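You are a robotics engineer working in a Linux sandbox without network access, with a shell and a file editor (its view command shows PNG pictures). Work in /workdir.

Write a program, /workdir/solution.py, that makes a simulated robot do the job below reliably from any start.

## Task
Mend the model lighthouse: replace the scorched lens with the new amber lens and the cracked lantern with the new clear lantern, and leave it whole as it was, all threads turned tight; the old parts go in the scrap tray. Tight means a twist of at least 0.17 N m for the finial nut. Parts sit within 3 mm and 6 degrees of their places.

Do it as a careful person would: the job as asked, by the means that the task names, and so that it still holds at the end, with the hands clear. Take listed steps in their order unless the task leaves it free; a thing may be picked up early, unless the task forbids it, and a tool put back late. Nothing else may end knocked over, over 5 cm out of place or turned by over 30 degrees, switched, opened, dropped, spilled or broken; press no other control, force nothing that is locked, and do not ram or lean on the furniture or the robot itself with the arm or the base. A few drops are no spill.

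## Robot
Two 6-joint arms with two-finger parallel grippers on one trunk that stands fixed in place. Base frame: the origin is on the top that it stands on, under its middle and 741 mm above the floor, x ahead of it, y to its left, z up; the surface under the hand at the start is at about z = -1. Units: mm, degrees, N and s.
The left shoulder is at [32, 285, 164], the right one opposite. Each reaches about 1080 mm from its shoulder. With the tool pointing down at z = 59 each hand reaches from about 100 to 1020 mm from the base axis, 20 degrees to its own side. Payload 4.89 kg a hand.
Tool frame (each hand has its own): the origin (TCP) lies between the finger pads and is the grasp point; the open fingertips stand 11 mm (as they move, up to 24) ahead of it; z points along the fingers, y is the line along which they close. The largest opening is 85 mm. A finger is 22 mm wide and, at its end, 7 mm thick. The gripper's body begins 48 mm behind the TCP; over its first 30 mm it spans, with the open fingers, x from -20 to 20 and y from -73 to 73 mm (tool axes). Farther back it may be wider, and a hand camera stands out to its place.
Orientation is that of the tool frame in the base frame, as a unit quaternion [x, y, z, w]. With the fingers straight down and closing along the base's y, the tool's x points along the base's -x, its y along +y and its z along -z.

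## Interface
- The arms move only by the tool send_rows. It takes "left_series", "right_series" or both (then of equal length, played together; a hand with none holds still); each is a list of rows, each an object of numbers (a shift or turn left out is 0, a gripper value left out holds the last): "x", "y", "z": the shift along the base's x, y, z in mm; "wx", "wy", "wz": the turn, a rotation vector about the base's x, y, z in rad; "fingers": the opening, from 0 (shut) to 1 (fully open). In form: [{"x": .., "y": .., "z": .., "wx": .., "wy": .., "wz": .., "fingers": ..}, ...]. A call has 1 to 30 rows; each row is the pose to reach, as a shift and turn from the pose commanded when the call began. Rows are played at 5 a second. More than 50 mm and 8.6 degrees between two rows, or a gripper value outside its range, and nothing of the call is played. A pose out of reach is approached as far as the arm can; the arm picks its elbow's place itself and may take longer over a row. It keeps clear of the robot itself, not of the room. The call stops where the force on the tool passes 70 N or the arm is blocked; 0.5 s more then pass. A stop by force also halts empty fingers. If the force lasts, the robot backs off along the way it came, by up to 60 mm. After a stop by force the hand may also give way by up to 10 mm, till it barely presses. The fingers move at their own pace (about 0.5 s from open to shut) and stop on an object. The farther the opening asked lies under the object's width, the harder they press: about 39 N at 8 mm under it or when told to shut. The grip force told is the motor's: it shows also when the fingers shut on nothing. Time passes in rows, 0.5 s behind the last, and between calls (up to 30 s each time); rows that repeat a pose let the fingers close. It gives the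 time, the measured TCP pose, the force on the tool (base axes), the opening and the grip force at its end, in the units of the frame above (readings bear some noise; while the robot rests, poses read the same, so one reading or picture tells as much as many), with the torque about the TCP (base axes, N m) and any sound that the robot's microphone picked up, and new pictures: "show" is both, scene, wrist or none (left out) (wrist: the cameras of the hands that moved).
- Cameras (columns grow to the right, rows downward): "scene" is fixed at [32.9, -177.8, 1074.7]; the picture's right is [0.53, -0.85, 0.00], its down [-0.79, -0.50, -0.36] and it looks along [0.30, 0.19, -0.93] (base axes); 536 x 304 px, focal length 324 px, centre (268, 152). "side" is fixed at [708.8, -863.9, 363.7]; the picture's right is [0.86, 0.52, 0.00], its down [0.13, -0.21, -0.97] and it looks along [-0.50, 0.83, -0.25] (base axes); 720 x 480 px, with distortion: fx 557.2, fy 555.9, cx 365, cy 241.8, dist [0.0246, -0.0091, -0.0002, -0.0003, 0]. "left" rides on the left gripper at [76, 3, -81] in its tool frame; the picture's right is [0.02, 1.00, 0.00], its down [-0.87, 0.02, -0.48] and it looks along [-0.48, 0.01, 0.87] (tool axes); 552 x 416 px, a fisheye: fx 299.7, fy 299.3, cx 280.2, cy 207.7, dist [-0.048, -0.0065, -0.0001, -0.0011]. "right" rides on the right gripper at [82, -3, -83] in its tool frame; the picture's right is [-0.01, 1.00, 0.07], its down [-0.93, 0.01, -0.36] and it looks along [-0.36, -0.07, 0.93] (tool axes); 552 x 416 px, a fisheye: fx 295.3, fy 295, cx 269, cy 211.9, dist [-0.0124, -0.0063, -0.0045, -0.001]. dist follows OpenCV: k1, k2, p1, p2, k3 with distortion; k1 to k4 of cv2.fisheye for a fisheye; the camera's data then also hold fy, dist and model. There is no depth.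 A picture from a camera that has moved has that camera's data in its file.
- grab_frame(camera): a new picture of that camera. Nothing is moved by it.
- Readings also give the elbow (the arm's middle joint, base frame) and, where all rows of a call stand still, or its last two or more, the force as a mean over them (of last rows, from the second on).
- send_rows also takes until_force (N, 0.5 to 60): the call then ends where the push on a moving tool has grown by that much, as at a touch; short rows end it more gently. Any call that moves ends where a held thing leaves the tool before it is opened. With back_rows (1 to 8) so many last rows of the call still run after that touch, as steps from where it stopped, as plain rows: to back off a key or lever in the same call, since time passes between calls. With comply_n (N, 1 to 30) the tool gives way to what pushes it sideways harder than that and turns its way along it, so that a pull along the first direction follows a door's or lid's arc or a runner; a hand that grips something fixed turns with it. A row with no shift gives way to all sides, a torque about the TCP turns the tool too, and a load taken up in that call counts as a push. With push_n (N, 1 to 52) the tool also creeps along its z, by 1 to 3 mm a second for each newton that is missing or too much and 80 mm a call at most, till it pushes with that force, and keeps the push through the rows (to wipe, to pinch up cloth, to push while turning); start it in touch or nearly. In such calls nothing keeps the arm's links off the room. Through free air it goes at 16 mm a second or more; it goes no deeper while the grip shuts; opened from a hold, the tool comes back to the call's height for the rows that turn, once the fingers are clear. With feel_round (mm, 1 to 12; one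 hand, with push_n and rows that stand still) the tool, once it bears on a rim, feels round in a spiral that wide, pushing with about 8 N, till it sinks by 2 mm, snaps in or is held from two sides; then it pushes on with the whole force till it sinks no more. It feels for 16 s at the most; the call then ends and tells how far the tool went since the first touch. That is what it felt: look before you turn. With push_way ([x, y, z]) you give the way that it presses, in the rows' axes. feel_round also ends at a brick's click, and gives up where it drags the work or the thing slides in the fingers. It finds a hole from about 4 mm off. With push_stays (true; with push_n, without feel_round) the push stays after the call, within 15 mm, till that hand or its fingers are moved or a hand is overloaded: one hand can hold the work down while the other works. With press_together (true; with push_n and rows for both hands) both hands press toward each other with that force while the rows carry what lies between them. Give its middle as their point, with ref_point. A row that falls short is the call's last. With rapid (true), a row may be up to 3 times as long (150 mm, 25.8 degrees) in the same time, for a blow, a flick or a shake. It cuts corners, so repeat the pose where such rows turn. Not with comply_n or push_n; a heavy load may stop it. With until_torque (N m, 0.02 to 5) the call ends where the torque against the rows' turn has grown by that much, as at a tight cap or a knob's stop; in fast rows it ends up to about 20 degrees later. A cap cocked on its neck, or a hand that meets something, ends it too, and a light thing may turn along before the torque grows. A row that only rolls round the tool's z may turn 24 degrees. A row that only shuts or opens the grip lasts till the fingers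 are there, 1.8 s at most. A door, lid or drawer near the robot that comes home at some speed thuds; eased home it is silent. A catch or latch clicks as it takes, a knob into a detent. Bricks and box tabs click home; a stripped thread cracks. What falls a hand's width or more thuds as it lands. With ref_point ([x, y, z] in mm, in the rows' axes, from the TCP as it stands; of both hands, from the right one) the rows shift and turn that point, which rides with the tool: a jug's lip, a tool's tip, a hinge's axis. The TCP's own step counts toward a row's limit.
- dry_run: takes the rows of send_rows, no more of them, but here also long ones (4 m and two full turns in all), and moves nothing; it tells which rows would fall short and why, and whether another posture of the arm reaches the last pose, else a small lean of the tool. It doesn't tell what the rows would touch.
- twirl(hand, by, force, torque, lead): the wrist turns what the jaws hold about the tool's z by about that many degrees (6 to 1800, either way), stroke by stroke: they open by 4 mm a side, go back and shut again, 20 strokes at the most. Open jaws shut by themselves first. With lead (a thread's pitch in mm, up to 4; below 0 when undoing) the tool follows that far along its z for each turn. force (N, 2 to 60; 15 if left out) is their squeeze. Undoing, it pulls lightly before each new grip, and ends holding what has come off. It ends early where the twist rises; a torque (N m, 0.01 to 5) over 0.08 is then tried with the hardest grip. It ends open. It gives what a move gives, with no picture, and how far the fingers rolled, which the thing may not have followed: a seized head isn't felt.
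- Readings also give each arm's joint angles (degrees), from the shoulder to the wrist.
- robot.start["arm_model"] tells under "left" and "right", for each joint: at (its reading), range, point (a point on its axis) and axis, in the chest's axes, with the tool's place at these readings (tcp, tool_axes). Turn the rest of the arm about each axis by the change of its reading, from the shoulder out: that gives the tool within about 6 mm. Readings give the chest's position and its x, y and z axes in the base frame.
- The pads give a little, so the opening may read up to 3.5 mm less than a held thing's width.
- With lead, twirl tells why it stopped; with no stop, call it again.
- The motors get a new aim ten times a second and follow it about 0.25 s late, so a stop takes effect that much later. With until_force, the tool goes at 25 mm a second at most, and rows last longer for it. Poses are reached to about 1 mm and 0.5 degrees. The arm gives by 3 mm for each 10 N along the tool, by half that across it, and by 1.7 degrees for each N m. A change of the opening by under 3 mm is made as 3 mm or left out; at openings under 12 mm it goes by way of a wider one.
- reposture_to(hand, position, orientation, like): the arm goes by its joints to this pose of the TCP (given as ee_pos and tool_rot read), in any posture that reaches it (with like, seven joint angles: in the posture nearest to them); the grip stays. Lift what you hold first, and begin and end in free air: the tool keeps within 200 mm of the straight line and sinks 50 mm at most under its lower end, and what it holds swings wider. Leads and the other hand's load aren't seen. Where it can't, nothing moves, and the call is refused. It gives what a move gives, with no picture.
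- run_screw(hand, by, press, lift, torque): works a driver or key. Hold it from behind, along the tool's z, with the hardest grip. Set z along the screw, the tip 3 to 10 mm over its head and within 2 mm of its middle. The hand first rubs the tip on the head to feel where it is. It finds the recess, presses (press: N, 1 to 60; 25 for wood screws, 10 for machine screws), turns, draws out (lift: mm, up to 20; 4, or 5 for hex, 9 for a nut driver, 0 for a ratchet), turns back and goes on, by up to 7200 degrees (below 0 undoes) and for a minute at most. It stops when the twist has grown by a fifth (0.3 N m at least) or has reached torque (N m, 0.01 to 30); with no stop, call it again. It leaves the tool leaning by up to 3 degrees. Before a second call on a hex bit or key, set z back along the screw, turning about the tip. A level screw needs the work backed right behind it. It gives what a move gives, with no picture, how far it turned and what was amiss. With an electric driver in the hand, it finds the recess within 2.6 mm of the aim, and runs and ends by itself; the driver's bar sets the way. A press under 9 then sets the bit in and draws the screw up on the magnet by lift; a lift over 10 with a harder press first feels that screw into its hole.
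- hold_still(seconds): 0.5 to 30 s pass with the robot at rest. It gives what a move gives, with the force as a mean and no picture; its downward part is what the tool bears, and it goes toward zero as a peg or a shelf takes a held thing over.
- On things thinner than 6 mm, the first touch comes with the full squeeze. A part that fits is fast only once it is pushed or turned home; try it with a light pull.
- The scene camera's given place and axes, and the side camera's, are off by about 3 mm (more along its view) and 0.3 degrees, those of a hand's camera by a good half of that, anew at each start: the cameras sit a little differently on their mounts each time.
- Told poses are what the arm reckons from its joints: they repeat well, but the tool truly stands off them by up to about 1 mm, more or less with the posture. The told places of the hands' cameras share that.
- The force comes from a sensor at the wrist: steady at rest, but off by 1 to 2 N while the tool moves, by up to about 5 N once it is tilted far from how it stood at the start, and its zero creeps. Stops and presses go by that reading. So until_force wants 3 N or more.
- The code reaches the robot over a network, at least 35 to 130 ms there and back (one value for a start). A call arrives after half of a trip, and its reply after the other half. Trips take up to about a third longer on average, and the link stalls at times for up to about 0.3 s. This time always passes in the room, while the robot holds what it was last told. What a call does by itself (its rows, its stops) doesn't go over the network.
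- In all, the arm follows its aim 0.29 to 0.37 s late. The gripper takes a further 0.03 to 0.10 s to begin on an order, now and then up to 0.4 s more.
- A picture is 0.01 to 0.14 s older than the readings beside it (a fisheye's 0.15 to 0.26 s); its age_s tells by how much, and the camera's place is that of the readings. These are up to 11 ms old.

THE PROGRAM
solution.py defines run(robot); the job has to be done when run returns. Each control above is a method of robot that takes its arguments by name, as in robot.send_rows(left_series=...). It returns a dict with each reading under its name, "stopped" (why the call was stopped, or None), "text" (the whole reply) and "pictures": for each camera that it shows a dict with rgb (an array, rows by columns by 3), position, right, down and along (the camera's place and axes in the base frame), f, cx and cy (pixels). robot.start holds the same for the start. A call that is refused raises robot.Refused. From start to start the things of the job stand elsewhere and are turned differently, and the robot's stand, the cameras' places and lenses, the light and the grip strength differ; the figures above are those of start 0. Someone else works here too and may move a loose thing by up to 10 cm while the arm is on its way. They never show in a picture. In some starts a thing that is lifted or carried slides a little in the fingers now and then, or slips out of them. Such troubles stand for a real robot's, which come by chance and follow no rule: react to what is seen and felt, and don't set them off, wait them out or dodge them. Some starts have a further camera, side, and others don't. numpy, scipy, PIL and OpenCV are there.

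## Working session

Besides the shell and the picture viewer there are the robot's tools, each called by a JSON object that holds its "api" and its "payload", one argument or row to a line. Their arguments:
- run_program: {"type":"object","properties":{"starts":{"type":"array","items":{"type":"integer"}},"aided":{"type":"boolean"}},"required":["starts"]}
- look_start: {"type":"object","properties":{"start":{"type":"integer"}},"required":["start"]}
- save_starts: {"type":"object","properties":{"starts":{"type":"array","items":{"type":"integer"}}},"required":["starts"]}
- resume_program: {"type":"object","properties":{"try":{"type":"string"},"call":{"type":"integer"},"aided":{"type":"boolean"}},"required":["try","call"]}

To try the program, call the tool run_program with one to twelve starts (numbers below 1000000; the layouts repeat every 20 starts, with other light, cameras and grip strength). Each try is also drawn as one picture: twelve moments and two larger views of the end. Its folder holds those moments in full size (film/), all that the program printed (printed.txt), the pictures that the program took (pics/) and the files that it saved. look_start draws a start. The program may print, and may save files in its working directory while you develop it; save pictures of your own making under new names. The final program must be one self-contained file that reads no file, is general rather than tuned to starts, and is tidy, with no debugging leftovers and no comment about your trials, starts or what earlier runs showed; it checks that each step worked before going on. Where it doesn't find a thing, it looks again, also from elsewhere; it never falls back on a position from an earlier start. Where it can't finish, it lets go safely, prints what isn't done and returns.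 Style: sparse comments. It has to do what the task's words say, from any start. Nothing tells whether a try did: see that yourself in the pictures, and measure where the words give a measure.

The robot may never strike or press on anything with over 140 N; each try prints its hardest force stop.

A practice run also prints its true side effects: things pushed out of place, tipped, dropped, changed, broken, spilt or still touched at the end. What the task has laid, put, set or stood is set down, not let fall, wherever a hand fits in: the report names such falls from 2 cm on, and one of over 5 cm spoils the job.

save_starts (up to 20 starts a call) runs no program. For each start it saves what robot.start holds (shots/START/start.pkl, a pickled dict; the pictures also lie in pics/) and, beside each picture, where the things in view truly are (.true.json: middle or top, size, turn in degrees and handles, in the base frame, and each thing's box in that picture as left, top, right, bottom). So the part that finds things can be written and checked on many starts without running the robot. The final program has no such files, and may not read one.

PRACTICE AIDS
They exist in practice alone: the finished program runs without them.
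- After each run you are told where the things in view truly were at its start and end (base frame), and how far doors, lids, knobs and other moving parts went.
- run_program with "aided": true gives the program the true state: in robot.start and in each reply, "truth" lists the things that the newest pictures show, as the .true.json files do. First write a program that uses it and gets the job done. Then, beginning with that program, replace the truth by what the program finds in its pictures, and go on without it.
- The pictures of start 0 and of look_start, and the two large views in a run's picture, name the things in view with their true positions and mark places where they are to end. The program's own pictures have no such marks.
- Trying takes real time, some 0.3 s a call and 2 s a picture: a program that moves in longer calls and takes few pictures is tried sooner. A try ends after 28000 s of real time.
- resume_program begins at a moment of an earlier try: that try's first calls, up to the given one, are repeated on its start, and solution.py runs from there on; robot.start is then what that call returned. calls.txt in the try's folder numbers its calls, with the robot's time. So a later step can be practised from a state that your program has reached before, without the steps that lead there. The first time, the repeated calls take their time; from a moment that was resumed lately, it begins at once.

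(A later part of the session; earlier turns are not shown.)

{"api": "run_program", "payload": {
  "starts": [21,33,34,35,36,37,38,39,40,41,42,43],
  "aided": true
}}

```text
start 21: the program ran to its end; ended at 526 s after 375 calls; force stops 0; side effects: none; picture: runs/027_start21/film.png
truly, at the start (base frame, mm): lighthouse tower middle [367.0, 8.0, 79.0], turned -49.0 degrees; amber lens middle [346.0, 240.0, 13.0], turned 144.0 degrees; clear lantern middle [335.0, 171.0, 19.0], turned 170.0 degrees; lantern roof middle [367.0, 7.0, 140.0], turned -49.0 degrees; finial nut middle [367.0, 7.0, 163.0], turned -49.0 degrees; cracked lantern middle [367.0, 7.0, 111.0], turned -49.0 degrees; scrap tray top [328.0, -255.0, 0.0], turned -103.0 degrees; book middle [605.0, 92.0, 96.0], turned -167.0 degrees; pen pot middle [589.0, -92.0, 45.0], turned 100.0 degrees; red t-shirt middle [496.0, 451.0, 37.0], its own corners (two of the hem, then the upper outer ends) [[505.0, 524.0, 2.0], [511.0, 437.0, 2.0], [391.0, 446.0, 1.0], [583.0, 496.0, 1.0]], the middle of its top edge [417.0, 386.0, 5.0], 16% lying open
truly, at the end (base frame, mm): lighthouse tower middle [368.0, 10.0, 79.0], turned -50.0 degrees; amber lens middle [368.0, 9.0, 112.0], turned 144.0 degrees; clear lantern middle [369.0, 9.0, 111.0], turned 168.0 degrees; lantern roof middle [368.0, 9.0, 140.0], turned -58.0 degrees; finial nut middle [368.0, 9.0, 163.0], turned 77.0 degrees; scorched lens middle [343.0, -307.0, 13.0], turned -104.0 degrees; cracked lantern middle [359.0, -230.0, 19.0], turned -59.0 degrees; scrap tray top [328.0, -255.0, 0.0], turned -103.0 degrees; book middle [605.0, 92.0, 96.0], turned -167.0 degrees; pen pot middle [589.0, -92.0, 45.0],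 turned 100.0 degrees; spares tray middle [331.0, 214.0, 1.0], turned -99.0 degrees; scrap tray middle [328.0, -255.0, 8.0], turned -103.0 degrees
[62] loosen -0.17@20 -0.14@20 -0.09@20 -0.06@20 -0.02@25
[231] pecks amber lens 2
[374] tighten 0.16@17 0.15@17 0.20@17 0.23@18 0.31@20
cpu 5

start 33: the program ran to its end; ended at 516 s after 383 calls; force stops 0; side effects: none; picture: runs/027_start33/film.png
truly, at the start (base frame, mm): lighthouse tower middle [315.0, 18.0, 77.0], turned -122.0 degrees; amber lens middle [324.0, 235.0, 14.0], turned -47.0 degrees; clear lantern middle [310.0, 144.0, 20.0], turned 4.0 degrees; lantern roof middle [315.0, 18.0, 135.0], turned -122.0 degrees; finial nut middle [315.0, 18.0, 156.0], turned -122.0 degrees; cracked lantern middle [315.0, 18.0, 107.0], turned -122.0 degrees; scrap tray top [332.0, -275.0, 3.0], turned -117.0 degrees; water jug middle [537.0, 220.0, 103.0], turned -6.0 degrees; red t-shirt middle [424.0, 450.0, 40.0], its own corners (two of the hem, then the upper outer ends) [[422.0, 524.0, 4.0], [441.0, 439.0, 4.0], [321.0, 431.0, 3.0], [504.0, 507.0, 3.0]], the middle of its top edge [356.0, 375.0, 7.0], 16% lying open; shirt basket middle [415.0, 453.0, 27.0], turned -178.0 degrees; spares tray middle [308.0, 202.0, 4.0], turned -88.0 degrees
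truly, at the end (base frame, mm): lighthouse tower middle [315.0, 17.0, 77.0], turned -114.0 degrees; amber lens middle [314.0, 17.0, 108.0], turned -44.0 degrees; clear lantern middle [314.0, 18.0, 107.0], turned 6.0 degrees; lantern roof middle [314.0, 18.0, 135.0], turned -119.0 degrees; finial nut middle [314.0, 17.0, 156.0], turned 43.0 degrees; scorched lens middle [335.0, -321.0, 15.0], turned -132.0 degrees; cracked lantern middle [362.0, -253.0, 20.0], turned -115.0 degrees; scrap tray top [332.0, -275.0, 3.0], turned -117.0 degrees; spares tray middle [308.0, 202.0, 4.0], turned -88.0 degrees; water jug middle [537.0, 220.0, 103.0], turned -6.0 degrees; scrap tray middle [332.0, -275.0, 11.0], turned -117.0 degrees
[66] loosen -0.16@19 -0.13@19 -0.11@21 -0.08@21 -0.06@23 -0.02@28
[125] slid finial nut [-0.3   0.16  0.77] tilt 0.4 m0.78
[382] tighten 0.20@16 0.24@16 0.26@19
cpu 5

start 34: the program ran to its end; ended at 526 s after 388 calls; force stops 0; side effects: none; picture: runs/027_start34/film.png
truly, at the start (base frame, mm): lighthouse tower middle [339.0, 92.0, 68.0], turned -80.0 degrees; amber lens middle [281.0, 314.0, 6.0], turned -127.0 degrees; clear lantern middle [285.0, 237.0, 12.0], turned 105.0 degrees; lantern roof middle [338.0, 91.0, 125.0], turned -80.0 degrees; finial nut middle [338.0, 91.0, 147.0], turned -80.0 degrees; cracked lantern middle [338.0, 91.0, 98.0], turned -80.0 degrees; scrap tray top [265.0, -112.0, -6.0], turned -52.0 degrees; red t-shirt middle [382.0, 519.0, 31.0], its own corners (two of the hem, then the upper outer ends) [[376.0, 592.0, -4.0], [399.0, 508.0, -4.0], [280.0, 494.0, -5.0], [459.0, 579.0, -5.0]], the middle of its top edge [317.0, 440.0, -2.0], 16% lying open; shirt basket middle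 [373.0, 522.0, 19.0], turned -175.0 degrees; book middle [547.0, 263.0, 113.0], turned -57.0 degrees; washing-up liquid middle [586.0, -159.0, 103.0], turned -12.0 degrees
truly, at the end (base frame, mm): lighthouse tower middle [341.0, 94.0, 68.0], turned -59.0 degrees; amber lens middle [340.0, 94.0, 99.0], turned -119.0 degrees; clear lantern middle [341.0, 94.0, 98.0], turned 112.0 degrees; lantern roof middle [340.0, 94.0, 125.0], turned -55.0 degrees; finial nut middle [341.0, 94.0, 146.0], turned 134.0 degrees; scorched lens middle [257.0, -63.0, 6.0], turned -74.0 degrees; cracked lantern middle [295.0, -126.0, 12.0], turned -72.0 degrees; scrap tray top [265.0, -112.0, -6.0], turned -52.0 degrees; book middle [547.0, 263.0, 113.0], turned -57.0 degrees; spares tray middle [290.0, 270.0, -4.0], turned -98.0 degrees; scrap tray middle [265.0, -112.0, 2.0], turned -52.0 degrees; washing-up liquid middle [586.0, -159.0, 103.0], turned -12.0 degrees
[65] loosen -0.17@19 -0.15@18 -0.12@19 -0.09@19 -0.06@26 -0.03@28
[246] pecks amber lens 3
[387] tighten 0.27@18
cpu 5

start 35: the program ran to its end; ended at 527 s after 400 calls; force stops 0; side effects: none; picture: runs/027_start35/film.png
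truly, at the start (base frame, mm): lighthouse tower middle [187.0, 42.0, 78.0], turned -68.0 degrees; amber lens middle [303.0, 280.0, 13.0], turned 21.0 degrees; clear lantern middle [338.0, 180.0, 19.0], turned 147.0 degrees; lantern roof middle [187.0, 41.0, 138.0], turned -68.0 degrees; finial nut middle [187.0, 41.0, 160.0], turned -68.0 degrees; cracked lantern middle [187.0, 41.0, 109.0], turned -68.0 degrees; scrap tray top [429.0, -172.0, 0.0], turned -84.0 degrees; red t-shirt middle [430.0, 495.0, 37.0], its own corners (two of the hem, then the upper outer ends) [[423.0, 569.0, 2.0], [447.0, 485.0, 2.0], [328.0, 470.0, 1.0], [506.0, 557.0, 1.0]], the middle of its top edge [366.0, 416.0, 5.0], 16% lying open; shirt basket middle [420.0, 498.0, 25.0], turned -174.0 degrees; cleaner bottle middle [650.0, -67.0, 122.0], turned 147.0 degrees; spares tray middle [330.0, 241.0, 2.0], turned -78.0 degrees; scrap tray middle [429.0, -172.0, 9.0], turned -84.0 degrees
truly, at the end (base frame, mm): lighthouse tower middle [188.0, 43.0, 78.0], turned -65.0 degrees; amber lens middle [188.0, 43.0, 110.0], turned 16.0 degrees; clear lantern middle [188.0, 43.0, 109.0], turned 141.0 degrees; lantern roof middle [188.0, 43.0, 138.0], turned 15.0 degrees; finial nut middle [188.0, 42.0, 160.0], turned 78.0 degrees; scorched lens middle [448.0, -122.0, 13.0], turned -111.0 degrees; cracked lantern middle [450.0, -202.0, 19.0], turned -34.0 degrees; scrap tray top [429.0, -172.0, 0.0], turned -84.0 degrees; spares tray middle [330.0, 241.0, 2.0], turned -78.0 degrees; scrap tray middle [429.0, -172.0, 9.0], turned -84.0 degrees
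[78] loosen -0.07@18 -0.05@20 -0.16@18 -0.13@21 -0.12@23 -0.07@28 -0.06@19 -0.09@31 -0.08@31 -0.11@31
[246] pecks amber lens 2
[399] tighten 0.19@16 0.21@17 0.22@17 0.15@19 0.13@21 0.17@25 0.03@26 0.20@28
cpu 5

start 36: the program ran to its end; ended at 542 s after 392 calls; force stops 0; side effects: none; picture: runs/027_start36/film.png
truly, at the start (base frame, mm): lighthouse tower middle [344.0, -37.0, 73.0], turned -86.0 degrees; amber lens middle [330.0, 251.0, 8.0], turned 169.0 degrees; clear lantern middle [309.0, 189.0, 14.0], turned 180.0 degrees; lantern roof middle [343.0, -37.0, 133.0], turned -86.0 degrees; finial nut middle [343.0, -37.0, 155.0], turned -86.0 degrees; cracked lantern middle [343.0, -37.0, 104.0], turned -86.0 degrees; scrap tray top [265.0, -241.0, -4.0], turned -108.0 degrees; book middle [534.0, 118.0, 92.0], turned -143.0 degrees; red t-shirt middle [469.0, 437.0, 33.0], its own corners (two of the hem, then the upper outer ends) [[478.0, 510.0, -3.0], [484.0, 423.0, -3.0], [365.0, 433.0, -3.0], [557.0, 482.0, -3.0]], the middle of its top edge [391.0, 374.0, 0.0], 16% lying open; shirt basket middle [461.0, 442.0, 21.0], turned 174.0 degrees; spares tray middle [311.0, 208.0, -3.0], turned -98.0 degrees
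truly, at the end (base frame, mm): lighthouse tower middle [345.0, -37.0, 73.0], turned -87.0 degrees; amber lens middle [344.0, -37.0, 105.0], turned 154.0 degrees; clear lantern middle [344.0, -37.0, 104.0], turned 178.0 degrees; lantern roof middle [344.0, -37.0, 133.0], turned -75.0 degrees; finial nut middle [344.0, -37.0, 155.0], turned -71.0 degrees; scorched lens middle [291.0, -264.0, 9.0], turned -137.0 degrees; cracked lantern middle [292.0, -214.0, 14.0], turned -110.0 degrees; scrap tray top [266.0, -241.0, -4.0], turned -108.0 degrees; book middle [534.0, 118.0, 92.0], turned -143.0 degrees; scrap tray middle [266.0, -241.0, 5.0], turned -108.0 degrees; spares tray middle [311.0, 208.0, -3.0], turned -98.0 degrees
[59] loosen -0.12@21 -0.09@20 -0.07@20 -0.05@20
[116] slid finial nut [-0.55  0.35 -0.87] tilt 0.1 m0.79
[208] TROUBLE in pick_up : the amber lens has moved
[391] tighten 0.10@16 0.14@17 0.19@17 0.20@20 0.26@19
cpu 6

start 37: the program ran to its end; ended at 348 s after 291 calls; force stops 0; side effects: none; picture: runs/027_start37/film.png
truly, at the start (base frame, mm): lighthouse tower middle [364.0, -20.0, 76.0], turned -120.0 degrees; amber lens middle [283.0, 243.0, 10.0], turned -117.0 degrees; clear lantern middle [291.0, 150.0, 16.0], turned 7.0 degrees; lantern roof middle [363.0, -20.0, 137.0], turned -120.0 degrees; finial nut middle [363.0, -20.0, 160.0], turned -120.0 degrees; cracked lantern middle [363.0, -20.0, 108.0], turned -120.0 degrees; scrap tray top [296.0, -253.0, -3.0], turned -103.0 degrees; red t-shirt middle [390.0, 456.0, 34.0], its own corners (two of the hem, then the upper outer ends) [[388.0, 530.0, -1.0], [407.0, 444.0, -1.0], [287.0, 436.0, -2.0], [470.0, 512.0, -2.0]], the middle of its top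 edge [322.0, 380.0, 1.0], 16% lying open; shirt basket middle [381.0, 459.0, 22.0], turned -178.0 degrees
truly, at the end (base frame, mm): lighthouse tower middle [362.0, -20.0, 76.0], turned 88.0 degrees; amber lens middle [363.0, -19.0, 109.0], turned -118.0 degrees; clear lantern middle [363.0, -18.0, 108.0], turned 7.0 degrees; lantern roof middle [416.0, 55.0, 4.0], turned 24.0 degrees; finial nut middle [429.0, -59.0, 4.0], turned -125.0 degrees; scorched lens middle [311.0, -302.0, 10.0], turned 0.0 degrees; cracked lantern middle [319.0, -224.0, 16.0], turned 70.0 degrees; scrap tray top [296.0, -253.0, -3.0], turned -103.0 degrees; spares tray middle [276.0, 211.0, -1.0], turned -88.0 degrees
[66] loosen -0.25@20 -0.22@20 -0.15@20 -0.11@20 -0.07@24 -0.02@27
[117] {'heard': 'thud'}
[168] slid cracked lantern [-4.23  0.01 -0.98] tilt 8.1 m0.47
[236] pecks amber lens 2
[286] {'heard': 'thud'}
[286] TROUBLE in travel : the right arm did not get to [365.  26. 235.]
[286] pecks roof 0
cpu 5

start 38: the program ran to its end; ended at 556 s after 398 calls; force stops 0; side effects: none; picture: runs/027_start38/film.png
truly, at the start (base frame, mm): lighthouse tower middle [303.0, 31.0, 76.0], turned -62.0 degrees; amber lens middle [370.0, 257.0, 11.0], turned 56.0 degrees; clear lantern middle [340.0, 162.0, 17.0], turned -98.0 degrees; lantern roof middle [302.0, 31.0, 136.0], turned -62.0 degrees; finial nut middle [302.0, 31.0, 158.0], turned -62.0 degrees; cracked lantern middle [302.0, 31.0, 107.0], turned -62.0 degrees; scrap tray top [389.0, -235.0, -2.0], turned -59.0 degrees; thick bleach bottle middle [597.0, 159.0, 127.0], turned 16.0 degrees; red t-shirt middle [473.0, 460.0, 36.0], its own corners (two of the hem, then the upper outer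 ends) [[479.0, 534.0, 0.0], [488.0, 447.0, 0.0], [368.0, 453.0, 0.0], [558.0, 508.0, 0.0]], the middle of its top edge [396.0, 393.0, 3.0], 16% lying open; shirt basket middle [464.0, 465.0, 27.0], turned 176.0 degrees; spares tray middle [347.0, 212.0, 0.0], turned -103.0 degrees; scrap tray middle [389.0, -235.0, 6.0], turned -59.0 degrees
truly, at the end (base frame, mm): lighthouse tower middle [302.0, 32.0, 76.0], turned -59.0 degrees; amber lens middle [301.0, 31.0, 108.0], turned 56.0 degrees; clear lantern middle [301.0, 31.0, 107.0], turned -97.0 degrees; lantern roof middle [301.0, 31.0, 135.0], turned -62.0 degrees; finial nut middle [302.0, 31.0, 158.0], turned -39.0 degrees; scorched lens middle [390.0, -190.0, 11.0], turned -100.0 degrees; cracked lantern middle [421.0, -252.0, 16.0], turned -86.0 degrees; scrap tray top [389.0, -234.0, -2.0], turned -59.0 degrees; spares tray middle [347.0, 212.0, 0.0], turned -103.0 degrees; thick bleach bottle middle [597.0, 159.0, 127.0], turned 16.0 degrees; scrap tray middle [389.0, -234.0, 6.0], turned -59.0 degrees
[63] loosen -0.19@20 -0.16@20 -0.11@19 -0.09@19 -0.07@24 -0.02@26
[397] tighten 0.19@17 0.21@17 0.21@18 0.20@20 0.25@19
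cpu 5

start 39: the program ran to its end; ended at 608 s after 428 calls; force stops 0; side effects: none; picture: runs/027_start39/film.png
truly, at the start (base frame, mm): lighthouse tower middle [335.0, -73.0, 80.0], turned -122.0 degrees; amber lens middle [308.0, 182.0, 16.0], turned -47.0 degrees; clear lantern middle [313.0, 112.0, 22.0], turned -86.0 degrees; lantern roof middle [334.0, -73.0, 138.0], turned -122.0 degrees; finial nut middle [334.0, -73.0, 160.0], turned -122.0 degrees; cracked lantern middle [334.0, -73.0, 110.0], turned -122.0 degrees; scrap tray top [390.0, -309.0, 3.0], turned -58.0 degrees; small spray bottle middle [535.0, 179.0, 112.0], turned 135.0 degrees; cleaner bottle middle [628.0, -101.0, 125.0], turned -63.0 degrees; washing-up liquid middle [694.0, -437.0, 112.0], turned -140.0 degrees; scrap tray middle [390.0, -309.0, 12.0], turned -58.0 degrees; spares tray middle [319.0, 164.0, 5.0], turned -93.0 degrees; red t-shirt middle [419.0, 395.0, 41.0], its own corners (two of the hem, then the upper outer ends) [[412.0, 468.0, 5.0], [437.0, 385.0, 5.0], [318.0, 369.0, 5.0], [495.0, 457.0, 5.0]], the middle of its top edge [356.0, 315.0, 8.0], 16% lying open
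truly, at the end (base frame, mm): lighthouse tower middle [334.0, -73.0, 80.0], turned -114.0 degrees; amber lens middle [333.0, -72.0, 111.0], turned -42.0 degrees; clear lantern middle [333.0, -72.0, 110.0], turned -81.0 degrees; lantern roof middle [334.0, -72.0, 138.0], turned -118.0 degrees; finial nut middle [333.0, -73.0, 160.0], turned 147.0 degrees; scorched lens middle [391.0, -266.0, 16.0], turned -118.0 degrees; cracked lantern middle [421.0, -332.0, 21.0], turned 132.0 degrees; scrap tray top [390.0, -309.0, 3.0], turned -58.0 degrees; cleaner bottle middle [628.0, -101.0, 125.0], turned -63.0 degrees; spares tray middle [319.0, 164.0, 5.0], turned -93.0 degrees; scrap tray middle [390.0, -309.0, 12.0], turned -58.0 degrees; small spray bottle middle [535.0, 179.0, 112.0], turned 135.0 degrees
[68] loosen -0.21@20 -0.20@18 -0.13@19 -0.12@22 -0.07@25 -0.03@30
[309] pecks roof 2
[320] TROUBLE in pick_up : the finial nut has moved
[427] tighten 0.20@17 0.21@15 0.18@20 0.18@18 0.10@23 0.18@25 0.22@28 0.30@31
cpu 6

start 40: the program ran to its end; ended at 596 s after 413 calls; force stops 0; side effects: none; picture: runs/027_start40/film.png
truly, at the start (base frame, mm): lighthouse tower middle [178.0, -48.0, 77.0], turned -122.0 degrees; amber lens middle [208.0, 191.0, 15.0], turned 10.0 degrees; clear lantern middle [226.0, 132.0, 21.0], turned 160.0 degrees; lantern roof middle [177.0, -48.0, 135.0], turned -122.0 degrees; finial nut middle [177.0, -48.0, 156.0], turned -122.0 degrees; cracked lantern middle [177.0, -48.0, 107.0], turned -122.0 degrees; scrap tray top [297.0, -332.0, 3.0], turned -87.0 degrees; book middle [433.0, 56.0, 99.0], turned -73.0 degrees; polishing cloth middle [361.0, -510.0, 17.0], its own corners [[441.0, -525.0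, 0.0], [453.0, -450.0, 11.0], [252.0, -516.0, 0.0], [341.0, -627.0, 0.0]], 29% lying open; scrap tray middle [297.0, -332.0, 11.0], turned -87.0 degrees
truly, at the end (base frame, mm): lighthouse tower middle [178.0, -48.0, 77.0], turned -123.0 degrees; amber lens middle [177.0, -49.0, 108.0], turned 10.0 degrees; clear lantern middle [177.0, -48.0, 107.0], turned 158.0 degrees; lantern roof middle [177.0, -48.0, 134.0], turned -127.0 degrees; finial nut middle [177.0, -48.0, 156.0], turned 25.0 degrees; scorched lens middle [308.0, -282.0, 15.0], turned -79.0 degrees; cracked lantern middle [310.0, -373.0, 20.0], turned -163.0 degrees; scrap tray top [297.0, -332.0, 3.0], turned -87.0 degrees; book middle [433.0, 56.0, 99.0], turned -73.0 degrees; spares tray middle [209.0, 172.0, 5.0], turned -87.0 degrees; scrap tray middle [297.0, -332.0, 11.0], turned -87.0 degrees
[69] loosen -0.17@20 -0.13@21 -0.11@21 -0.06@21 -0.04@25
[235] slid amber lens [-0.76 -0.16  1.77] tilt 0.2 m0.87
[245] TROUBLE in put_on_rod : the amber lens did not go onto the tower
[245] pecks amber lens 2
[412] tighten 0.05@18 0.13@18 0.18@18 0.20@20 0.29@22
cpu 6

start 41: the program ran to its end; ended at 564 s after 408 calls; force stops 0; side effects: none; picture: runs/027_start41/film.png
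truly, at the start (base frame, mm): lighthouse tower middle [367.0, 8.0, 79.0], turned -49.0 degrees; amber lens middle [346.0, 240.0, 13.0], turned 144.0 degrees; clear lantern middle [335.0, 171.0, 19.0], turned 170.0 degrees; lantern roof middle [367.0, 7.0, 140.0], turned -49.0 degrees; finial nut middle [367.0, 7.0, 163.0], turned -49.0 degrees; cracked lantern middle [367.0, 7.0, 111.0], turned -49.0 degrees; scrap tray top [328.0, -255.0, 0.0], turned -103.0 degrees; book middle [605.0, 92.0, 96.0], turned -167.0 degrees; red t-shirt middle [496.0, 451.0, 37.0], its own corners (two of the hem, then the upper outer ends) [[505.0, 524.0, 2.0], [511.0, 437.0, 2.0], [391.0, 446.0, 1.0], [583.0, 496.0, 1.0]], the middle of its top edge [417.0, 386.0, 5.0], 16% lying open; spares tray middle [331.0, 214.0, 1.0], turned -99.0 degrees; shirt basket middle [488.0, 455.0, 26.0], turned 174.0 degrees; pen pot middle [589.0, -92.0, 45.0], turned 100.0 degrees
truly, at the end (base frame, mm): lighthouse tower middle [366.0, 9.0, 79.0], turned -55.0 degrees; amber lens middle [366.0, 9.0, 112.0], turned 116.0 degrees; clear lantern middle [366.0, 8.0, 111.0], turned 141.0 degrees; lantern roof middle [366.0, 8.0, 140.0], turned -82.0 degrees; finial nut middle [366.0, 8.0, 163.0], turned 106.0 degrees; scorched lens middle [343.0, -307.0, 13.0], turned -121.0 degrees; cracked lantern middle [353.0, -227.0, 19.0], turned -18.0 degrees; scrap tray top [328.0, -255.0, 0.0], turned -103.0 degrees; book middle [605.0, 92.0, 96.0], turned -167.0 degrees; pen pot middle [589.0, -92.0, 45.0], turned 100.0 degrees; spares tray middle [331.0, 214.0, 1.0], turned -99.0 degrees; scrap tray middle [328.0, -255.0, 8.0], turned -103.0 degrees
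[70] loosen -0.19@19 -0.16@18 -0.18@18 -0.17@20 -0.13@22 -0.11@27 -0.08@31 -0.05@31 -0.02@32
[248] pecks amber lens 3
[407] tighten 0.16@16 0.17@16 0.14@15 0.16@18 0.20@20 0.21@23 0.20@24 0.24@29
cpu 5

start 42: the program ran to its end; ended at 520 s after 397 calls; force stops 0; side effects: none; picture: runs/027_start42/film.png
truly, at the start (base frame, mm): lighthouse tower middle [341.0, 43.0, 78.0], turned -66.0 degrees; amber lens middle [273.0, 340.0, 13.0], turned 143.0 degrees; clear lantern middle [323.0, 234.0, 19.0], turned -146.0 degrees; lantern roof middle [340.0, 42.0, 137.0], turned -66.0 degrees; finial nut middle [340.0, 42.0, 159.0], turned -66.0 degrees; cracked lantern middle [340.0, 42.0, 109.0], turned -66.0 degrees; scrap tray top [350.0, -143.0, 0.0], turned -83.0 degrees; water jug middle [560.0, 74.0, 101.0], turned 85.0 degrees; scrap tray middle [350.0, -143.0, 9.0], turned -83.0 degrees; spares tray middle [301.0, 291.0, 2.0], turned -84.0 degrees; polishing cloth middle [420.0, -380.0, 14.0], its own corners [[500.0, -397.0, -3.0], [514.0, -322.0, 9.0], [312.0, -383.0, -3.0], [397.0, -496.0, -3.0]], 29% lying open
truly, at the end (base frame, mm): lighthouse tower middle [341.0, 45.0, 78.0], turned -69.0 degrees; amber lens middle [341.0, 45.0, 110.0], turned 139.0 degrees; clear lantern middle [341.0, 44.0, 109.0], turned -150.0 degrees; lantern roof middle [341.0, 45.0, 137.0], turned -112.0 degrees; finial nut middle [340.0, 45.0, 159.0], turned 143.0 degrees; scorched lens middle [369.0, -93.0, 13.0], turned -114.0 degrees; cracked lantern middle [371.0, -178.0, 19.0], turned -71.0 degrees; scrap tray top [350.0, -143.0, 0.0], turned -83.0 degrees; water jug middle [560.0, 74.0, 101.0], turned 85.0 degrees; scrap tray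 middle [350.0, -143.0, 9.0], turned -83.0 degrees; spares tray middle [301.0, 291.0, 2.0], turned -84.0 degrees
[62] loosen -0.17@20 -0.15@20 -0.12@20 -0.09@20 -0.05@24
[337] pecks finial nut 4
[396] tighten 0.14@17 0.21@16 0.21@19 0.25@20 0.31@22
cpu 5

start 43: the program ran to its end; ended at 589 s after 441 calls; force stops 0; side effects: none; picture: runs/027_start43/film.png
truly, at the start (base frame, mm): lighthouse tower middle [177.0, -85.0, 78.0], turned -128.0 degrees; amber lens middle [195.0, 238.0, 13.0], turned -17.0 degrees; clear lantern middle [220.0, 128.0, 18.0], turned -27.0 degrees; lantern roof middle [176.0, -85.0, 137.0], turned -128.0 degrees; finial nut middle [176.0, -85.0, 159.0], turned -128.0 degrees; cracked lantern middle [176.0, -85.0, 109.0], turned -128.0 degrees; scrap tray top [220.0, -284.0, 0.0], turned -73.0 degrees; water jug middle [468.0, -110.0, 101.0], turned -166.0 degrees; pen pot middle [482.0, -456.0, 45.0], turned 121.0 degrees; polishing cloth middle [295.0, -484.0, 14.0], its own corners [[374.0, -505.0, -3.0], [392.0, -431.0, 9.0], [187.0, -482.0, -3.0], [266.0, -599.0, -3.0]], 29% lying open
truly, at the end (base frame, mm): lighthouse tower middle [177.0, -85.0, 78.0], turned -127.0 degrees; amber lens middle [176.0, -84.0, 110.0], turned -15.0 degrees; clear lantern middle [177.0, -85.0, 109.0], turned -27.0 degrees; lantern roof middle [177.0, -84.0, 137.0], turned -129.0 degrees; finial nut middle [177.0, -85.0, 159.0], turned -115.0 degrees; scorched lens middle [225.0, -232.0, 13.0], turned -95.0 degrees; cracked lantern middle [245.0, -309.0, 19.0], turned -152.0 degrees; scrap tray top [221.0, -285.0, 0.0], turned -73.0 degrees; scrap tray middle [221.0, -285.0, 9.0], turned -73.0 degrees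; water jug middle [468.0, -110.0, 101.0], turned -166.0 degrees; spares tray middle [212.0, 185.0, 2.0], turned -84.0 degrees
[69] loosen -0.10@23 -0.09@19 -0.07@20 -0.06@21
[293] pecks amber lens 3
[440] tighten 0.22@18 0.22@19 0.30@18
cpu 6
```

```bash
cd /workdir
grep -n "" runs/027_start37/log.txt | awk -F: '$0 ~ /^[0-9]+: +(5[0-9]|6[0-9]|7[0-9]) /' | cut -d: -f2- | cut -c1-170 | head -50; echo ....; awk '$1>=108 && $1<=126' runs/027_start37/log.txt | cut -c1-260
```

```text
  50   50.7         > r 1  [363.5, -18.9, 177.0] j7 150.0 F [-0.5, 0.4, -0.1] Tz 0.0 w 36.8 g 0.1  
  51   51.5         > r 1  [363.5, -18.9, 177.0] j7 168.1 F [0.3, 0.2, -0.2] Tz 0.01 w 36.8 g 0.1  
  53   53.5         > r 1  [363.5, -18.9, 177.0] j7 167.9 F [0.4, 0.4, -0.2] Tz 0.0 w 36.8 g 0.7  
  54   54.3         > r 1  [363.5, -20.1, 177.1] j7 168.0 F [0.3, 0.4, 0.2] Tz 0.01 w 36.8 g 0.0  
  54   54.3         shut_on finial nut 
  55   55.4           > r 1  [363.1, -19.7, 177.2] j7 168.1 F [-1.2, 2.5, 0.5] Tz 0.0 w 25.3 g 91.5  
  55   55.4       <- grip_nut [0.20,0.01]
  55   55.4       loosen 0.20 0.01 
  56   56.6         > r 3  [363.0, -19.6, 177.1] j7 168.1 F [-3.8, -2.5, 19.7] Tz -0.01 w 25.3 g 91.9  
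  57   57.5         > r 1  [363.1, -19.7, 177.1] j7 163.7 F [-4.3, -2.3, 20.0] Tz -0.25 w 25.3 g 91.6  
  58   58.3         > r 1  [363.1, -19.7, 177.1] j7 158.8 F [-4.6, -2.3, 19.7] Tz -0.22 w 25.3 g 91.3  
  59   59.2         > r 1  [363.2, -19.7, 177.1] j7 153.5 F [-4.0, -2.9, 19.9] Tz -0.15 w 25.0 g 91.7  
  60   60.0         > r 1  [363.2, -19.7, 177.2] j7 148.3 F [-4.2, -3.1, 19.5] Tz -0.11 w 25.0 g 91.9  
  61   60.9         > r 1  [363.2, -19.7, 177.1] j7 148.3 F [-5.4, -3.8, 24.3] Tz -0.06 w 25.0 g 91.2  
  62   61.7         > r 1  [363.3, -19.7, 177.1] j7 143.5 F [-5.6, -3.4, 24.3] Tz -0.07 w 25.0 g 91.9  
  63   62.6         > r 1  [363.4, -19.7, 177.1] j7 143.3 F [-5.3, -3.8, 27.2] Tz -0.04 w 25.0 g 91.4  
  64   63.4         > r 1  [363.5, -19.7, 177.1] j7 138.0 F [-5.6, -4.4, 26.9] Tz -0.02 w 25.0 g 91.7  
  65   64.7         > r 3  [363.5, -19.7, 177.1] j7 138.0 F [-1.6, -1.0, 7.8] Tz -0.01 w 25.0 g 92.2  
  66   65.5         > r 1  [363.5, -19.6, 177.2] j7 138.0 F [-1.6, -0.8, 7.4] Tz 0.01 w 25.0 g 91.7  
  66   65.5       !! loosen -0.25@20 -0.22@20 -0.15@20 -0.11@20 -0.07@24 -0.02@27
  67   69.3       > r 14 {'push_n': 6} [363.3, -19.5, 178.0] j7 -167.8 F [-1.9, 2.3, 7.1] Tz -0.02 w 25.0 g 91.8  
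  67   69.3       grip_nut [363.52 -19.5  149.3 ] -1 
  68   70.8         > r 1  [363.3, -19.5, 177.9] j7 -167.7 F [0.1, 0.9, -0.1] Tz 0.0 w 36.8 g 0.1  
  69   74.4         > r 15  [363.9, -19.8, 175.4] j7 168.1 F [0.4, 0.5, -0.1] Tz 0.0 w 36.8 g 0.1  
  70   75.5         shut_on finial nut 
  71   76.7           > r 1  [363.7, -19.6, 175.5] j7 167.8 F [-0.9, 1.7, 0.3] Tz 0.0 w 25.3 g 92.3  
  71   76.7       <- grip_nut [-0.30,-0.01]
  72   80.8       > r 15 {'push_n': 6} [363.7, -19.4, 176.3] j7 -167.5 F [0.3, 0.3, 7.1] Tz -0.04 w 25.3 g 91.8  
  72   80.8       grip_nut [363.52 -19.5  150.23] -1 
  73   82.3         > r 1  [363.7, -19.4, 176.3] j7 -167.5 F [0.6, 1.0, 0.5] Tz 0.0 w 36.8 g 0.2  
  74   86.0         > r 15  [363.6, -19.9, 175.9] j7 168.0 F [0.7, 0.8, -0.5] Tz -0.01 w 36.8 g 0.1  
  75   87.0         shut_on finial nut 
  76   88.1           > r 1  [363.3, -19.7, 176.2] j7 167.8 F [-1.2, 2.0, -0.3] Tz 0.01 w 25.3 g 91.4  
  76   88.1       <- grip_nut [-0.20,-0.01]
  77   92.2       > r 15 {'push_n': 6} [363.3, -19.7, 177.1] j7 -167.7 F [-1.8, 0.6, 7.4] Tz -0.03 w 25.3 g 91.9  
  77   92.2       grip_nut [363.52 -19.5  151.16] -1 
  78   93.6         > r 1  [363.3, -19.7, 177.1] j7 -167.7 F [0.8, 0.8, -0.7] Tz 0.0 w 37.1 g 0.0  
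  79   97.3         > r 15  [363.7, -20.5, 177.0] j7 168.0 F [0.7, 0.5, 0.5] Tz 0.0 w 36.8 g 0.0  
....
 108  144.7       > r 4  [496.7, -40.1, 235.5] j7 -160.5 F [0.2, 1.0, -0.2] Tz -0.01 w 25.3 g 88.9  
 109  146.3       > r 5  [495.5, -40.0, 71.5] j7 -159.8 F [1.2, 1.4, 0.2] Tz 0.0 w 25.3 g 88.8  
 109  146.3     check_load 
 111  147.4       fit [V111] -> [B([495.21 -39.97  45.1 ] s0.986 t0.3 m0.81),[0. 0. 0. 0. 0. 0.]]
 111  147.4        load B([495.21 -39.97  45.1 ] s0.986 t0.3 m0.81) mid [495.23 -39.9   57.19] in hand [-0.19 -0.06 26.9 ] finial nut@111 [495.0, -40.0, 57.0] z[44.0, 69.0] yaw101.0 tilt0
 112  149.9     > r 9 {'until_force': 5} [496.5, -39.6, 30.6] j7 -160.1 F [-0.1, 0.7, 0.0] Tz 0.01 w 25.3 g 89.1  
 112  149.9     touch_down 18 
 113  152.1       > r 10 {'until_force': 4} [496.7, -39.5, 20.8] j7 -160.1 F [0.8, 1.6, 1.1] Tz 0.01 w 25.3 g 89.0 stopped in row 8 (right hand): the force on the tool changed by as muc 
 113  152.1     <- touch_down True
 113  152.1        foot over gallery -94.61 over table -1.60
 113  152.1     release 
 114  153.2       > r 1  [496.7, -39.5, 20.6] j7 -160.1 F [0.7, 1.0, -0.1] Tz 0.01 w 38.4 g 0.1  
 115  154.4     > r 3  [496.3, -39.6, 71.0] j7 -160.1 F [0.2, 0.5, -1.0] Tz 0.0 w 38.4 g 0.0  
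 115  154.4 park roof 
 115  154.4   employ . 
 115  154.4   take roof 
 115  154.4     take_off roof 
 115  154.4       find_tower 40 {'opening': np.float64(70.41620900187452)}
 115  154.4         travel [363.52 -19.5  200.64] 187.57 {'opening': np.float64(70.41620900187452)}
 116  156.1           > r 5  [495.8, -40.0, 235.8] j7 -159.8 F [0.5, 0.7, -1.0] Tz 0.0 w 38.4 g 0.2  
 117  157.5           > r 4  [363.7, -19.5, 234.6] j7 -150.1 F [1.3, 0.7, 0.1] Tz 0.01 w 70.4 g 0.0  {'heard': 'thud'}
 117  157.5           !! {'heard': 'thud'}
 118  158.4           > r 1  [363.8, -20.0, 201.4] j7 -150.4 F [0.1, 1.7, 0.3] Tz 0.02 w 70.4 g 0.1  
 120  159.4         spot_tower [V120] 14 
 120  159.4           slide [V120] -> B([363.39 -18.76  87.85] s0.993 t0.0 m0.67)
 120  159.4           fit [V120] -> [B([363.24 -18.45  87.87] s0.993 t0.0 m0.71),[0. 0. 0. 0. 0. 0.]]
 120  159.4         <- spot_tower True
 120  159.4       <- find_tower V120
 120  159.4          tower B([363.24 -18.45  87.87] s0.993 t0.0 m0.71) table -4.5 mount [ 1.63  1.44  0.83 -0.11  0.01 -0.02] lighthouse tower@120 [362.0, -20.0, 76.0] z[-7.0, 160.0] yaw88.0 tilt0 finial nut@120 [429.0, -59.0, 4.0] z[-17.0, 25.0] yaw-125.0 til
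 120  159.4       recognise roof B([363.24 -18.45 127.89] s0.993 t0.0 m0.00) [V120] 2 
 120  159.4         slide [V120] -> B([362.85 -18.84 127.89] s0.993 t0.0 m0.72)
 120  159.4         fit [V120] -> [B([363.38 -18.32 128.22] s0.993 t0.0 m0.86),[0. 0. 0. 0. 0. 0.]]
 120  159.4         coloured . -> True
 120  159.4       <- recognise B([363.38 -18.32 128.22] s0.993 t0.0 m0.86)
 121  160.4       > r 1  [363.7, -18.1, 173.7] j7 -150.0 F [1.8, 0.8, 0.5] Tz 0.0 w 70.4 g 0.1  
 121  160.4       lower_round roof B([363.38 -18.32 128.22] s0.993 t0.0 m0.86) 
 123  163.4         > r 6 {'until_force': 5} [363.1, -17.8, 150.6] j7 -149.9 F [0.9, 0.0, 0.8] Tz 0.02 w 70.4 g 0.0  
 125  164.5       recognise roof B([363.38 -18.32 128.22] s0.993 t0.0 m0.86) [V120,V125] 2 
 125  164.5         slide [V125] -> B([363.15 -18.55 128.22] s0.993 t0.0 m0.68)
 125  164.5         fit [V120,V125] -> [B([363.22 -18.55 127.97] s0.993 t0.0 m0.87),[0. 0. 0. 0. 0. 0.]]
 125  164.5         coloured . -> True
 125  164.5       <- recognise B([363.22 -18.55 127.97] s0.993 t0.0 m0.87)
 126  165.4       > r 1  [363.0, -17.9, 150.6] j7 -149.9 F [1.4, 0.2, 1.4] Tz 0.02 w 70.4 g 0.0  
```

View /workdir/runs/027_start37/film.png

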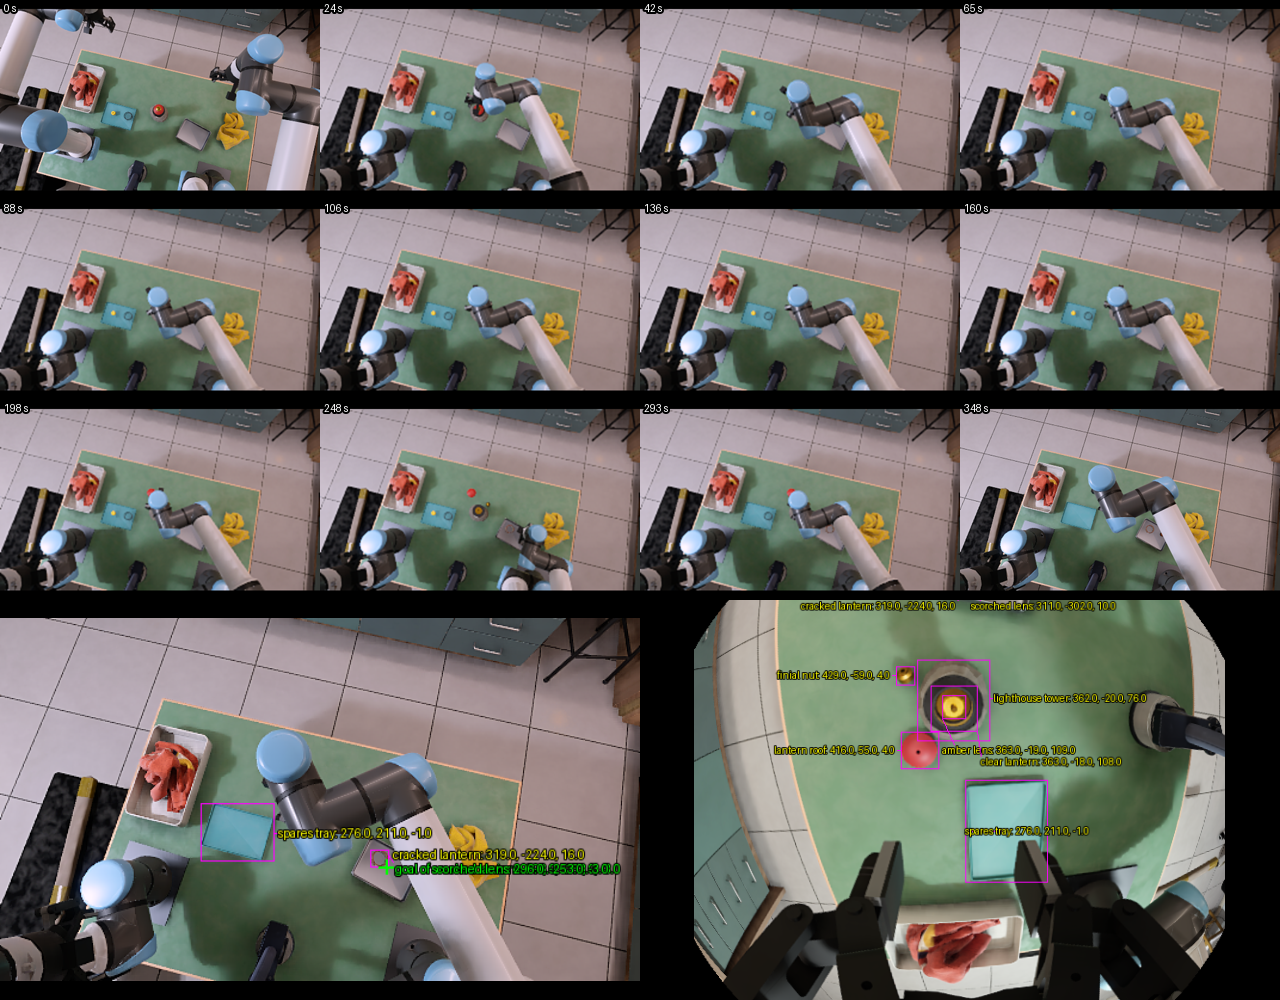

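```bash
cd /workdir && grep -o "lighthouse tower@[0-9]* [^l]*yaw[-0-9.]*\|finial nut@[0-9]* [^l]*yaw[-0-9.]* tilt[0-9]*" runs/027_start37/log.txt | uniq | head -30; awk '$1>=80 && $1<=107' runs/027_start37/log.txt | grep push_n | cut -c1-170; echo ...;  awk '$1>=276' runs/027_start37/log.txt | cut -c1-240; ls runs/027_start37 runs/027_start37/pics | head -80 | tr '\n' ' '
```

```text
lighthouse tower@15 [364.0, -20.0, 76.0] z[-7.0, 160.0] yaw-120.0
finial nut@15 [363.0, -20.0, 160.0] z[148.0, 172.0] yaw-120.0 tilt0
lighthouse tower@43 [364.0, -20.0, 76.0] z[-7.0, 160.0] yaw-120.0
finial nut@43 [363.0, -20.0, 160.0] z[148.0, 172.0] yaw-120.0 tilt0
lighthouse tower@46 [364.0, -20.0, 76.0] z[-7.0, 160.0] yaw-120.0
finial nut@46 [363.0, -20.0, 160.0] z[148.0, 172.0] yaw-120.0 tilt0
finial nut@104 [363.0, -19.0, 174.0] z[161.0, 186.0] yaw118.0 tilt0
lighthouse tower@105 [362.0, -20.0, 76.0] z[-7.0, 160.0] yaw88.0
finial nut@105 [363.0, -19.0, 182.0] z[170.0, 194.0] yaw118.0 tilt0
finial nut@111 [495.0, -40.0, 57.0] z[44.0, 69.0] yaw101.0 tilt0
lighthouse tower@120 [362.0, -20.0, 76.0] z[-7.0, 160.0] yaw88.0
finial nut@120 [429.0, -59.0, 4.0] z[-17.0, 25.0] yaw-125.0 tilt141
lighthouse tower@148 [362.0, -20.0, 76.0] z[-7.0, 160.0] yaw88.0
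finial nut@148 [429.0, -59.0, 4.0] z[-17.0, 25.0] yaw-125.0 tilt141
lighthouse tower@177 [362.0, -20.0, 76.0] z[-7.0, 160.0] yaw88.0
finial nut@177 [429.0, -59.0, 4.0] z[-17.0, 25.0] yaw-125.0 tilt141
lighthouse tower@221 [362.0, -20.0, 76.0] z[-7.0, 160.0] yaw88.0
finial nut@221 [429.0, -59.0, 4.0] z[-17.0, 25.0] yaw-125.0 tilt141
lighthouse tower@259 [362.0, -20.0, 76.0] z[-7.0, 160.0] yaw88.0
finial nut@259 [429.0, -59.0, 4.0] z[-17.0, 25.0] yaw-125.0 tilt141
  83  104.4       > r 15 {'push_n': 6} [363.6, -19.6, 177.8] j7 -167.9 F [-0.5, -0.9, 7.7] Tz -0.02 w 25.3 g 91.7  
  88  116.3       > r 15 {'push_n': 6} [364.0, -19.4, 179.6] j7 -167.9 F [0.1, -4.3, 8.1] Tz -0.02 w 25.3 g 91.9  
  93  133.1       > r 15 {'push_n': 6} [363.7, -18.7, 180.0] j7 -167.7 F [-2.0, -1.1, 5.4] Tz -0.02 w 25.3 g 90.0  
...
 277  334.4       recognise roof B([472.13  59.47  -5.28] s0.994 t0.0 m0.94) [V274,V277] 4 
 277  334.4         slide [V277] -> B([472.33  59.66  -5.28] s0.994 t0.0 m0.77)
 277  334.4         fit [V274,V277] -> [B([472.26  59.65  -5.37] s0.994 t0.0 m0.93),[0. 0. 0. 0. 0. 0.]]
 277  334.4         coloured . -> True
 277  334.4       <- recognise B([472.26  59.65  -5.37] s0.994 t0.0 m0.93)
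 277  334.4       lower_round roof B([472.26  59.65  -5.37] s0.994 t0.0 m0.93) 
 278  336.5         > r 7 {'until_force': 5} [471.9, 59.4, 17.1] j7 -50.2 F [1.6, 0.5, 0.5] Tz 0.0 w 70.1 g 0.1  
 280  337.6       recognise roof B([472.26  59.65  -5.37] s0.994 t0.0 m0.93) [V274,V277,V280] 4 
 280  337.6         slide [V280] -> B([472.4   59.79  -5.37] s0.994 t0.0 m0.76)
 280  337.6         fit [V274,V277,V280] -> [B([472.31  59.78  -5.7 ] s0.994 t0.0 m0.93),[0. 0. 0. 0. 0. 0.]]
 280  337.6         coloured . -> True
 280  337.6       <- recognise B([472.31  59.78  -5.7 ] s0.994 t0.0 m0.93)
 280  337.6       shut_on roof 
 281  339.3         > r 1  [471.9, 59.4, 17.3] j7 -50.2 F [0.3, 0.4, 0.2] Tz 0.0 w 54.7 g 54.4  
 281  339.3       note_load roof B([472.31  59.78  -5.7 ] s0.994 t0.0 m0.93) 
 283  340.4         fit [V283] -> [B([472.13  59.69  -5.67] s0.991 t0.1 m0.92),[0. 0. 0. 0. 0. 0.]]
 283  340.4          load B([472.13  59.69  -5.67] s0.991 t0.1 m0.92) mid [472.13  59.67   4.48] in hand [-0.27 -0.25 22.97] lantern roof@283 [472.0, 60.0, 4.0] z[-7.0, 14.0] yaw87.0 tilt0
 284  341.8       > r 3  [471.8, 59.1, 57.4] j7 -50.2 F [1.1, 0.1, -0.8] Tz 0.0 w 54.7 g 53.8  
 284  341.8   put_on_rod 73.30 43.80 
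 284  341.8     find_tower 47.97 {'back': 45}
 284  341.8       travel [365.33  26.16 208.41] 87.25 {'opening': None}
 285  343.4         > r 5  [471.9, 58.8, 234.8] j7 -50.1 F [0.9, 0.4, -0.4] Tz -0.01 w 54.7 g 54.2  
 286  344.6         > r 3  [365.4, 27.2, 235.2] j7 -45.9 F [1.3, 0.3, 0.0] Tz 0.0 w 49.3 g 0.1 stopped in row 3 (right hand): the held thing left the tool; the comma {'heard': 'thud'}
 286  344.6         !! {'heard': 'thud'}
 286  344.6         !! TROUBLE in travel : the right arm did not get to [365.  26. 235.]
 286  344.6   !! pecks roof 0
 289  347.0 > r 3  [365.0, 27.1, 350.6] j7 -45.9 F [0.2, 0.5, -0.4] Tz 0.01 w 49.3 g 0.0  
runs/027_start37: calls.txt film film.png log.txt pics printed.txt solution.py views.pkl  runs/027_start37/pics: 000_left.json 000_left.png 000_right.json 000_right.png 000_scene.json 000_scene.png 000_side.json 000_side.png 007_right.json 007_right.png 011_right.json 011_right.png 014_right.json 014_right.png 018_right.json 018_right.png 022_right.json 022_right.png 027_right.json 027_right.png 031_right.json 031_right.png 036_right.json 036_right.png 039_right.json 039_right.png 043_right.json 043_right.png 046_right.json 046_right.png 050_right.json 050_right.png 053_right.json 053_right.png 057_right.json 057_right.png 125_right.json 125_right.png 126_right.json 126_right.png 134_right.json 134_right.png 144_right.json 144_right.png 150_right.json 150_right.png 158_right.json 158_right.png 165_right.json 165_right.png 176_right.json 176_right.png 182_right.json 182_right.png 187_right.json 187_right.png 192_right.json 192_right.png 198_right.json 198_right.png 208_right.json 208_right.png 213_right.json 213_right.png 217_right.json 217_right.png 223_right.json 223_right.png 228_right.json 
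```

```bash
cd /workdir && cat dv.py; cat mont.py | head -20
```

```text
import glob,cam
for f in sorted(glob.glob('/workdir/src/*.py')): exec(compile(open(f).read(),f,'exec'))
def draw(view,bodies,k=4,size=100,centre=None,text=''):
    c=view.project(bodies[0].middle) if centre is None else np.array(centre,float)
    M=np.array([[k,0,k*(size/2-c[0])],[0,k,k*(size/2-c[1])]])
    im=cv2.warpAffine(view.rgb[:,:,::-1].copy(),M,(int(size*k),int(size*k)),flags=cv2.INTER_CUBIC)
    for b in bodies:
        _,px,n,_=b.outline(view)
        if not len(px): continue
        o,s=nearest_edges(view,px,n,1.5)
        for p,ok in zip(px,(abs(o)<.8)&(s>4)):
            cv2.circle(im,tuple(int(round(v)) for v in M@np.r_[p,1]),1,(0,255,0) if ok else (255,0,255),-1)
    cv2.putText(im,text,(3,14),0,0.45,(0,255,255),1)
    return im
def sheet(ims,cols,out='/workdir/v/m.png'):
    ims=list(ims)
    while len(ims)%cols: ims.append(ims[0]*0)
    cv2.imwrite(out,np.vstack([np.hstack(ims[j:j+cols]) for j in range(0,len(ims),cols)]))
import pickle,os
np.set_printoptions(precision=2,suppress=True,linewidth=170)
class Run:
    def __init__(s,name):
        s.dir=sorted(glob.glob(f'/workdir/runs/{name}*'))[-1]; s.meta=pickle.load(open(s.dir+'/views.pkl','rb'))
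        s.files=[f for f in sorted(glob.glob(s.dir+'/pics/*.png')) if f.endswith(('left.png','right.png')) and not os.path.basename(f).startswith('000')]
        s.ids=[m[0] for m in s.meta]; s.files=s.files[len(s.files)-len(s.ids):]
    def view(s,n,mount=None):
        k=s.ids.index(n); _,name,h,m,g,T=s.meta[k]
        v=View(cam.load(s.files[k]),(h[0],Rotation.from_quat(h[1]),*h[2:]),m if mount is None else mount,g); v.T=T; v.id=n; return v
import sys,cv2,numpy as np,os
out,cols,scale=sys.argv[1],int(sys.argv[2]),float(sys.argv[3])
ims=[]
for f in sys.argv[4:]:
    im=cv2.imread(f); im=cv2.resize(im,(int(552*scale),int(416*scale)),interpolation=cv2.INTER_CUBIC if scale>1 else cv2.INTER_AREA)
    cv2.putText(im,f.split('/')[1][:14]+' '+os.path.basename(f)[:-4],(3,14),0,0.45,(0,255,255),1); ims.append(im)
while len(ims)%cols: ims.append(ims[0]*0)
cv2.imwrite(out,np.vstack([np.hstack(ims[j:j+cols]) for j in range(0,len(ims),cols)]))
```

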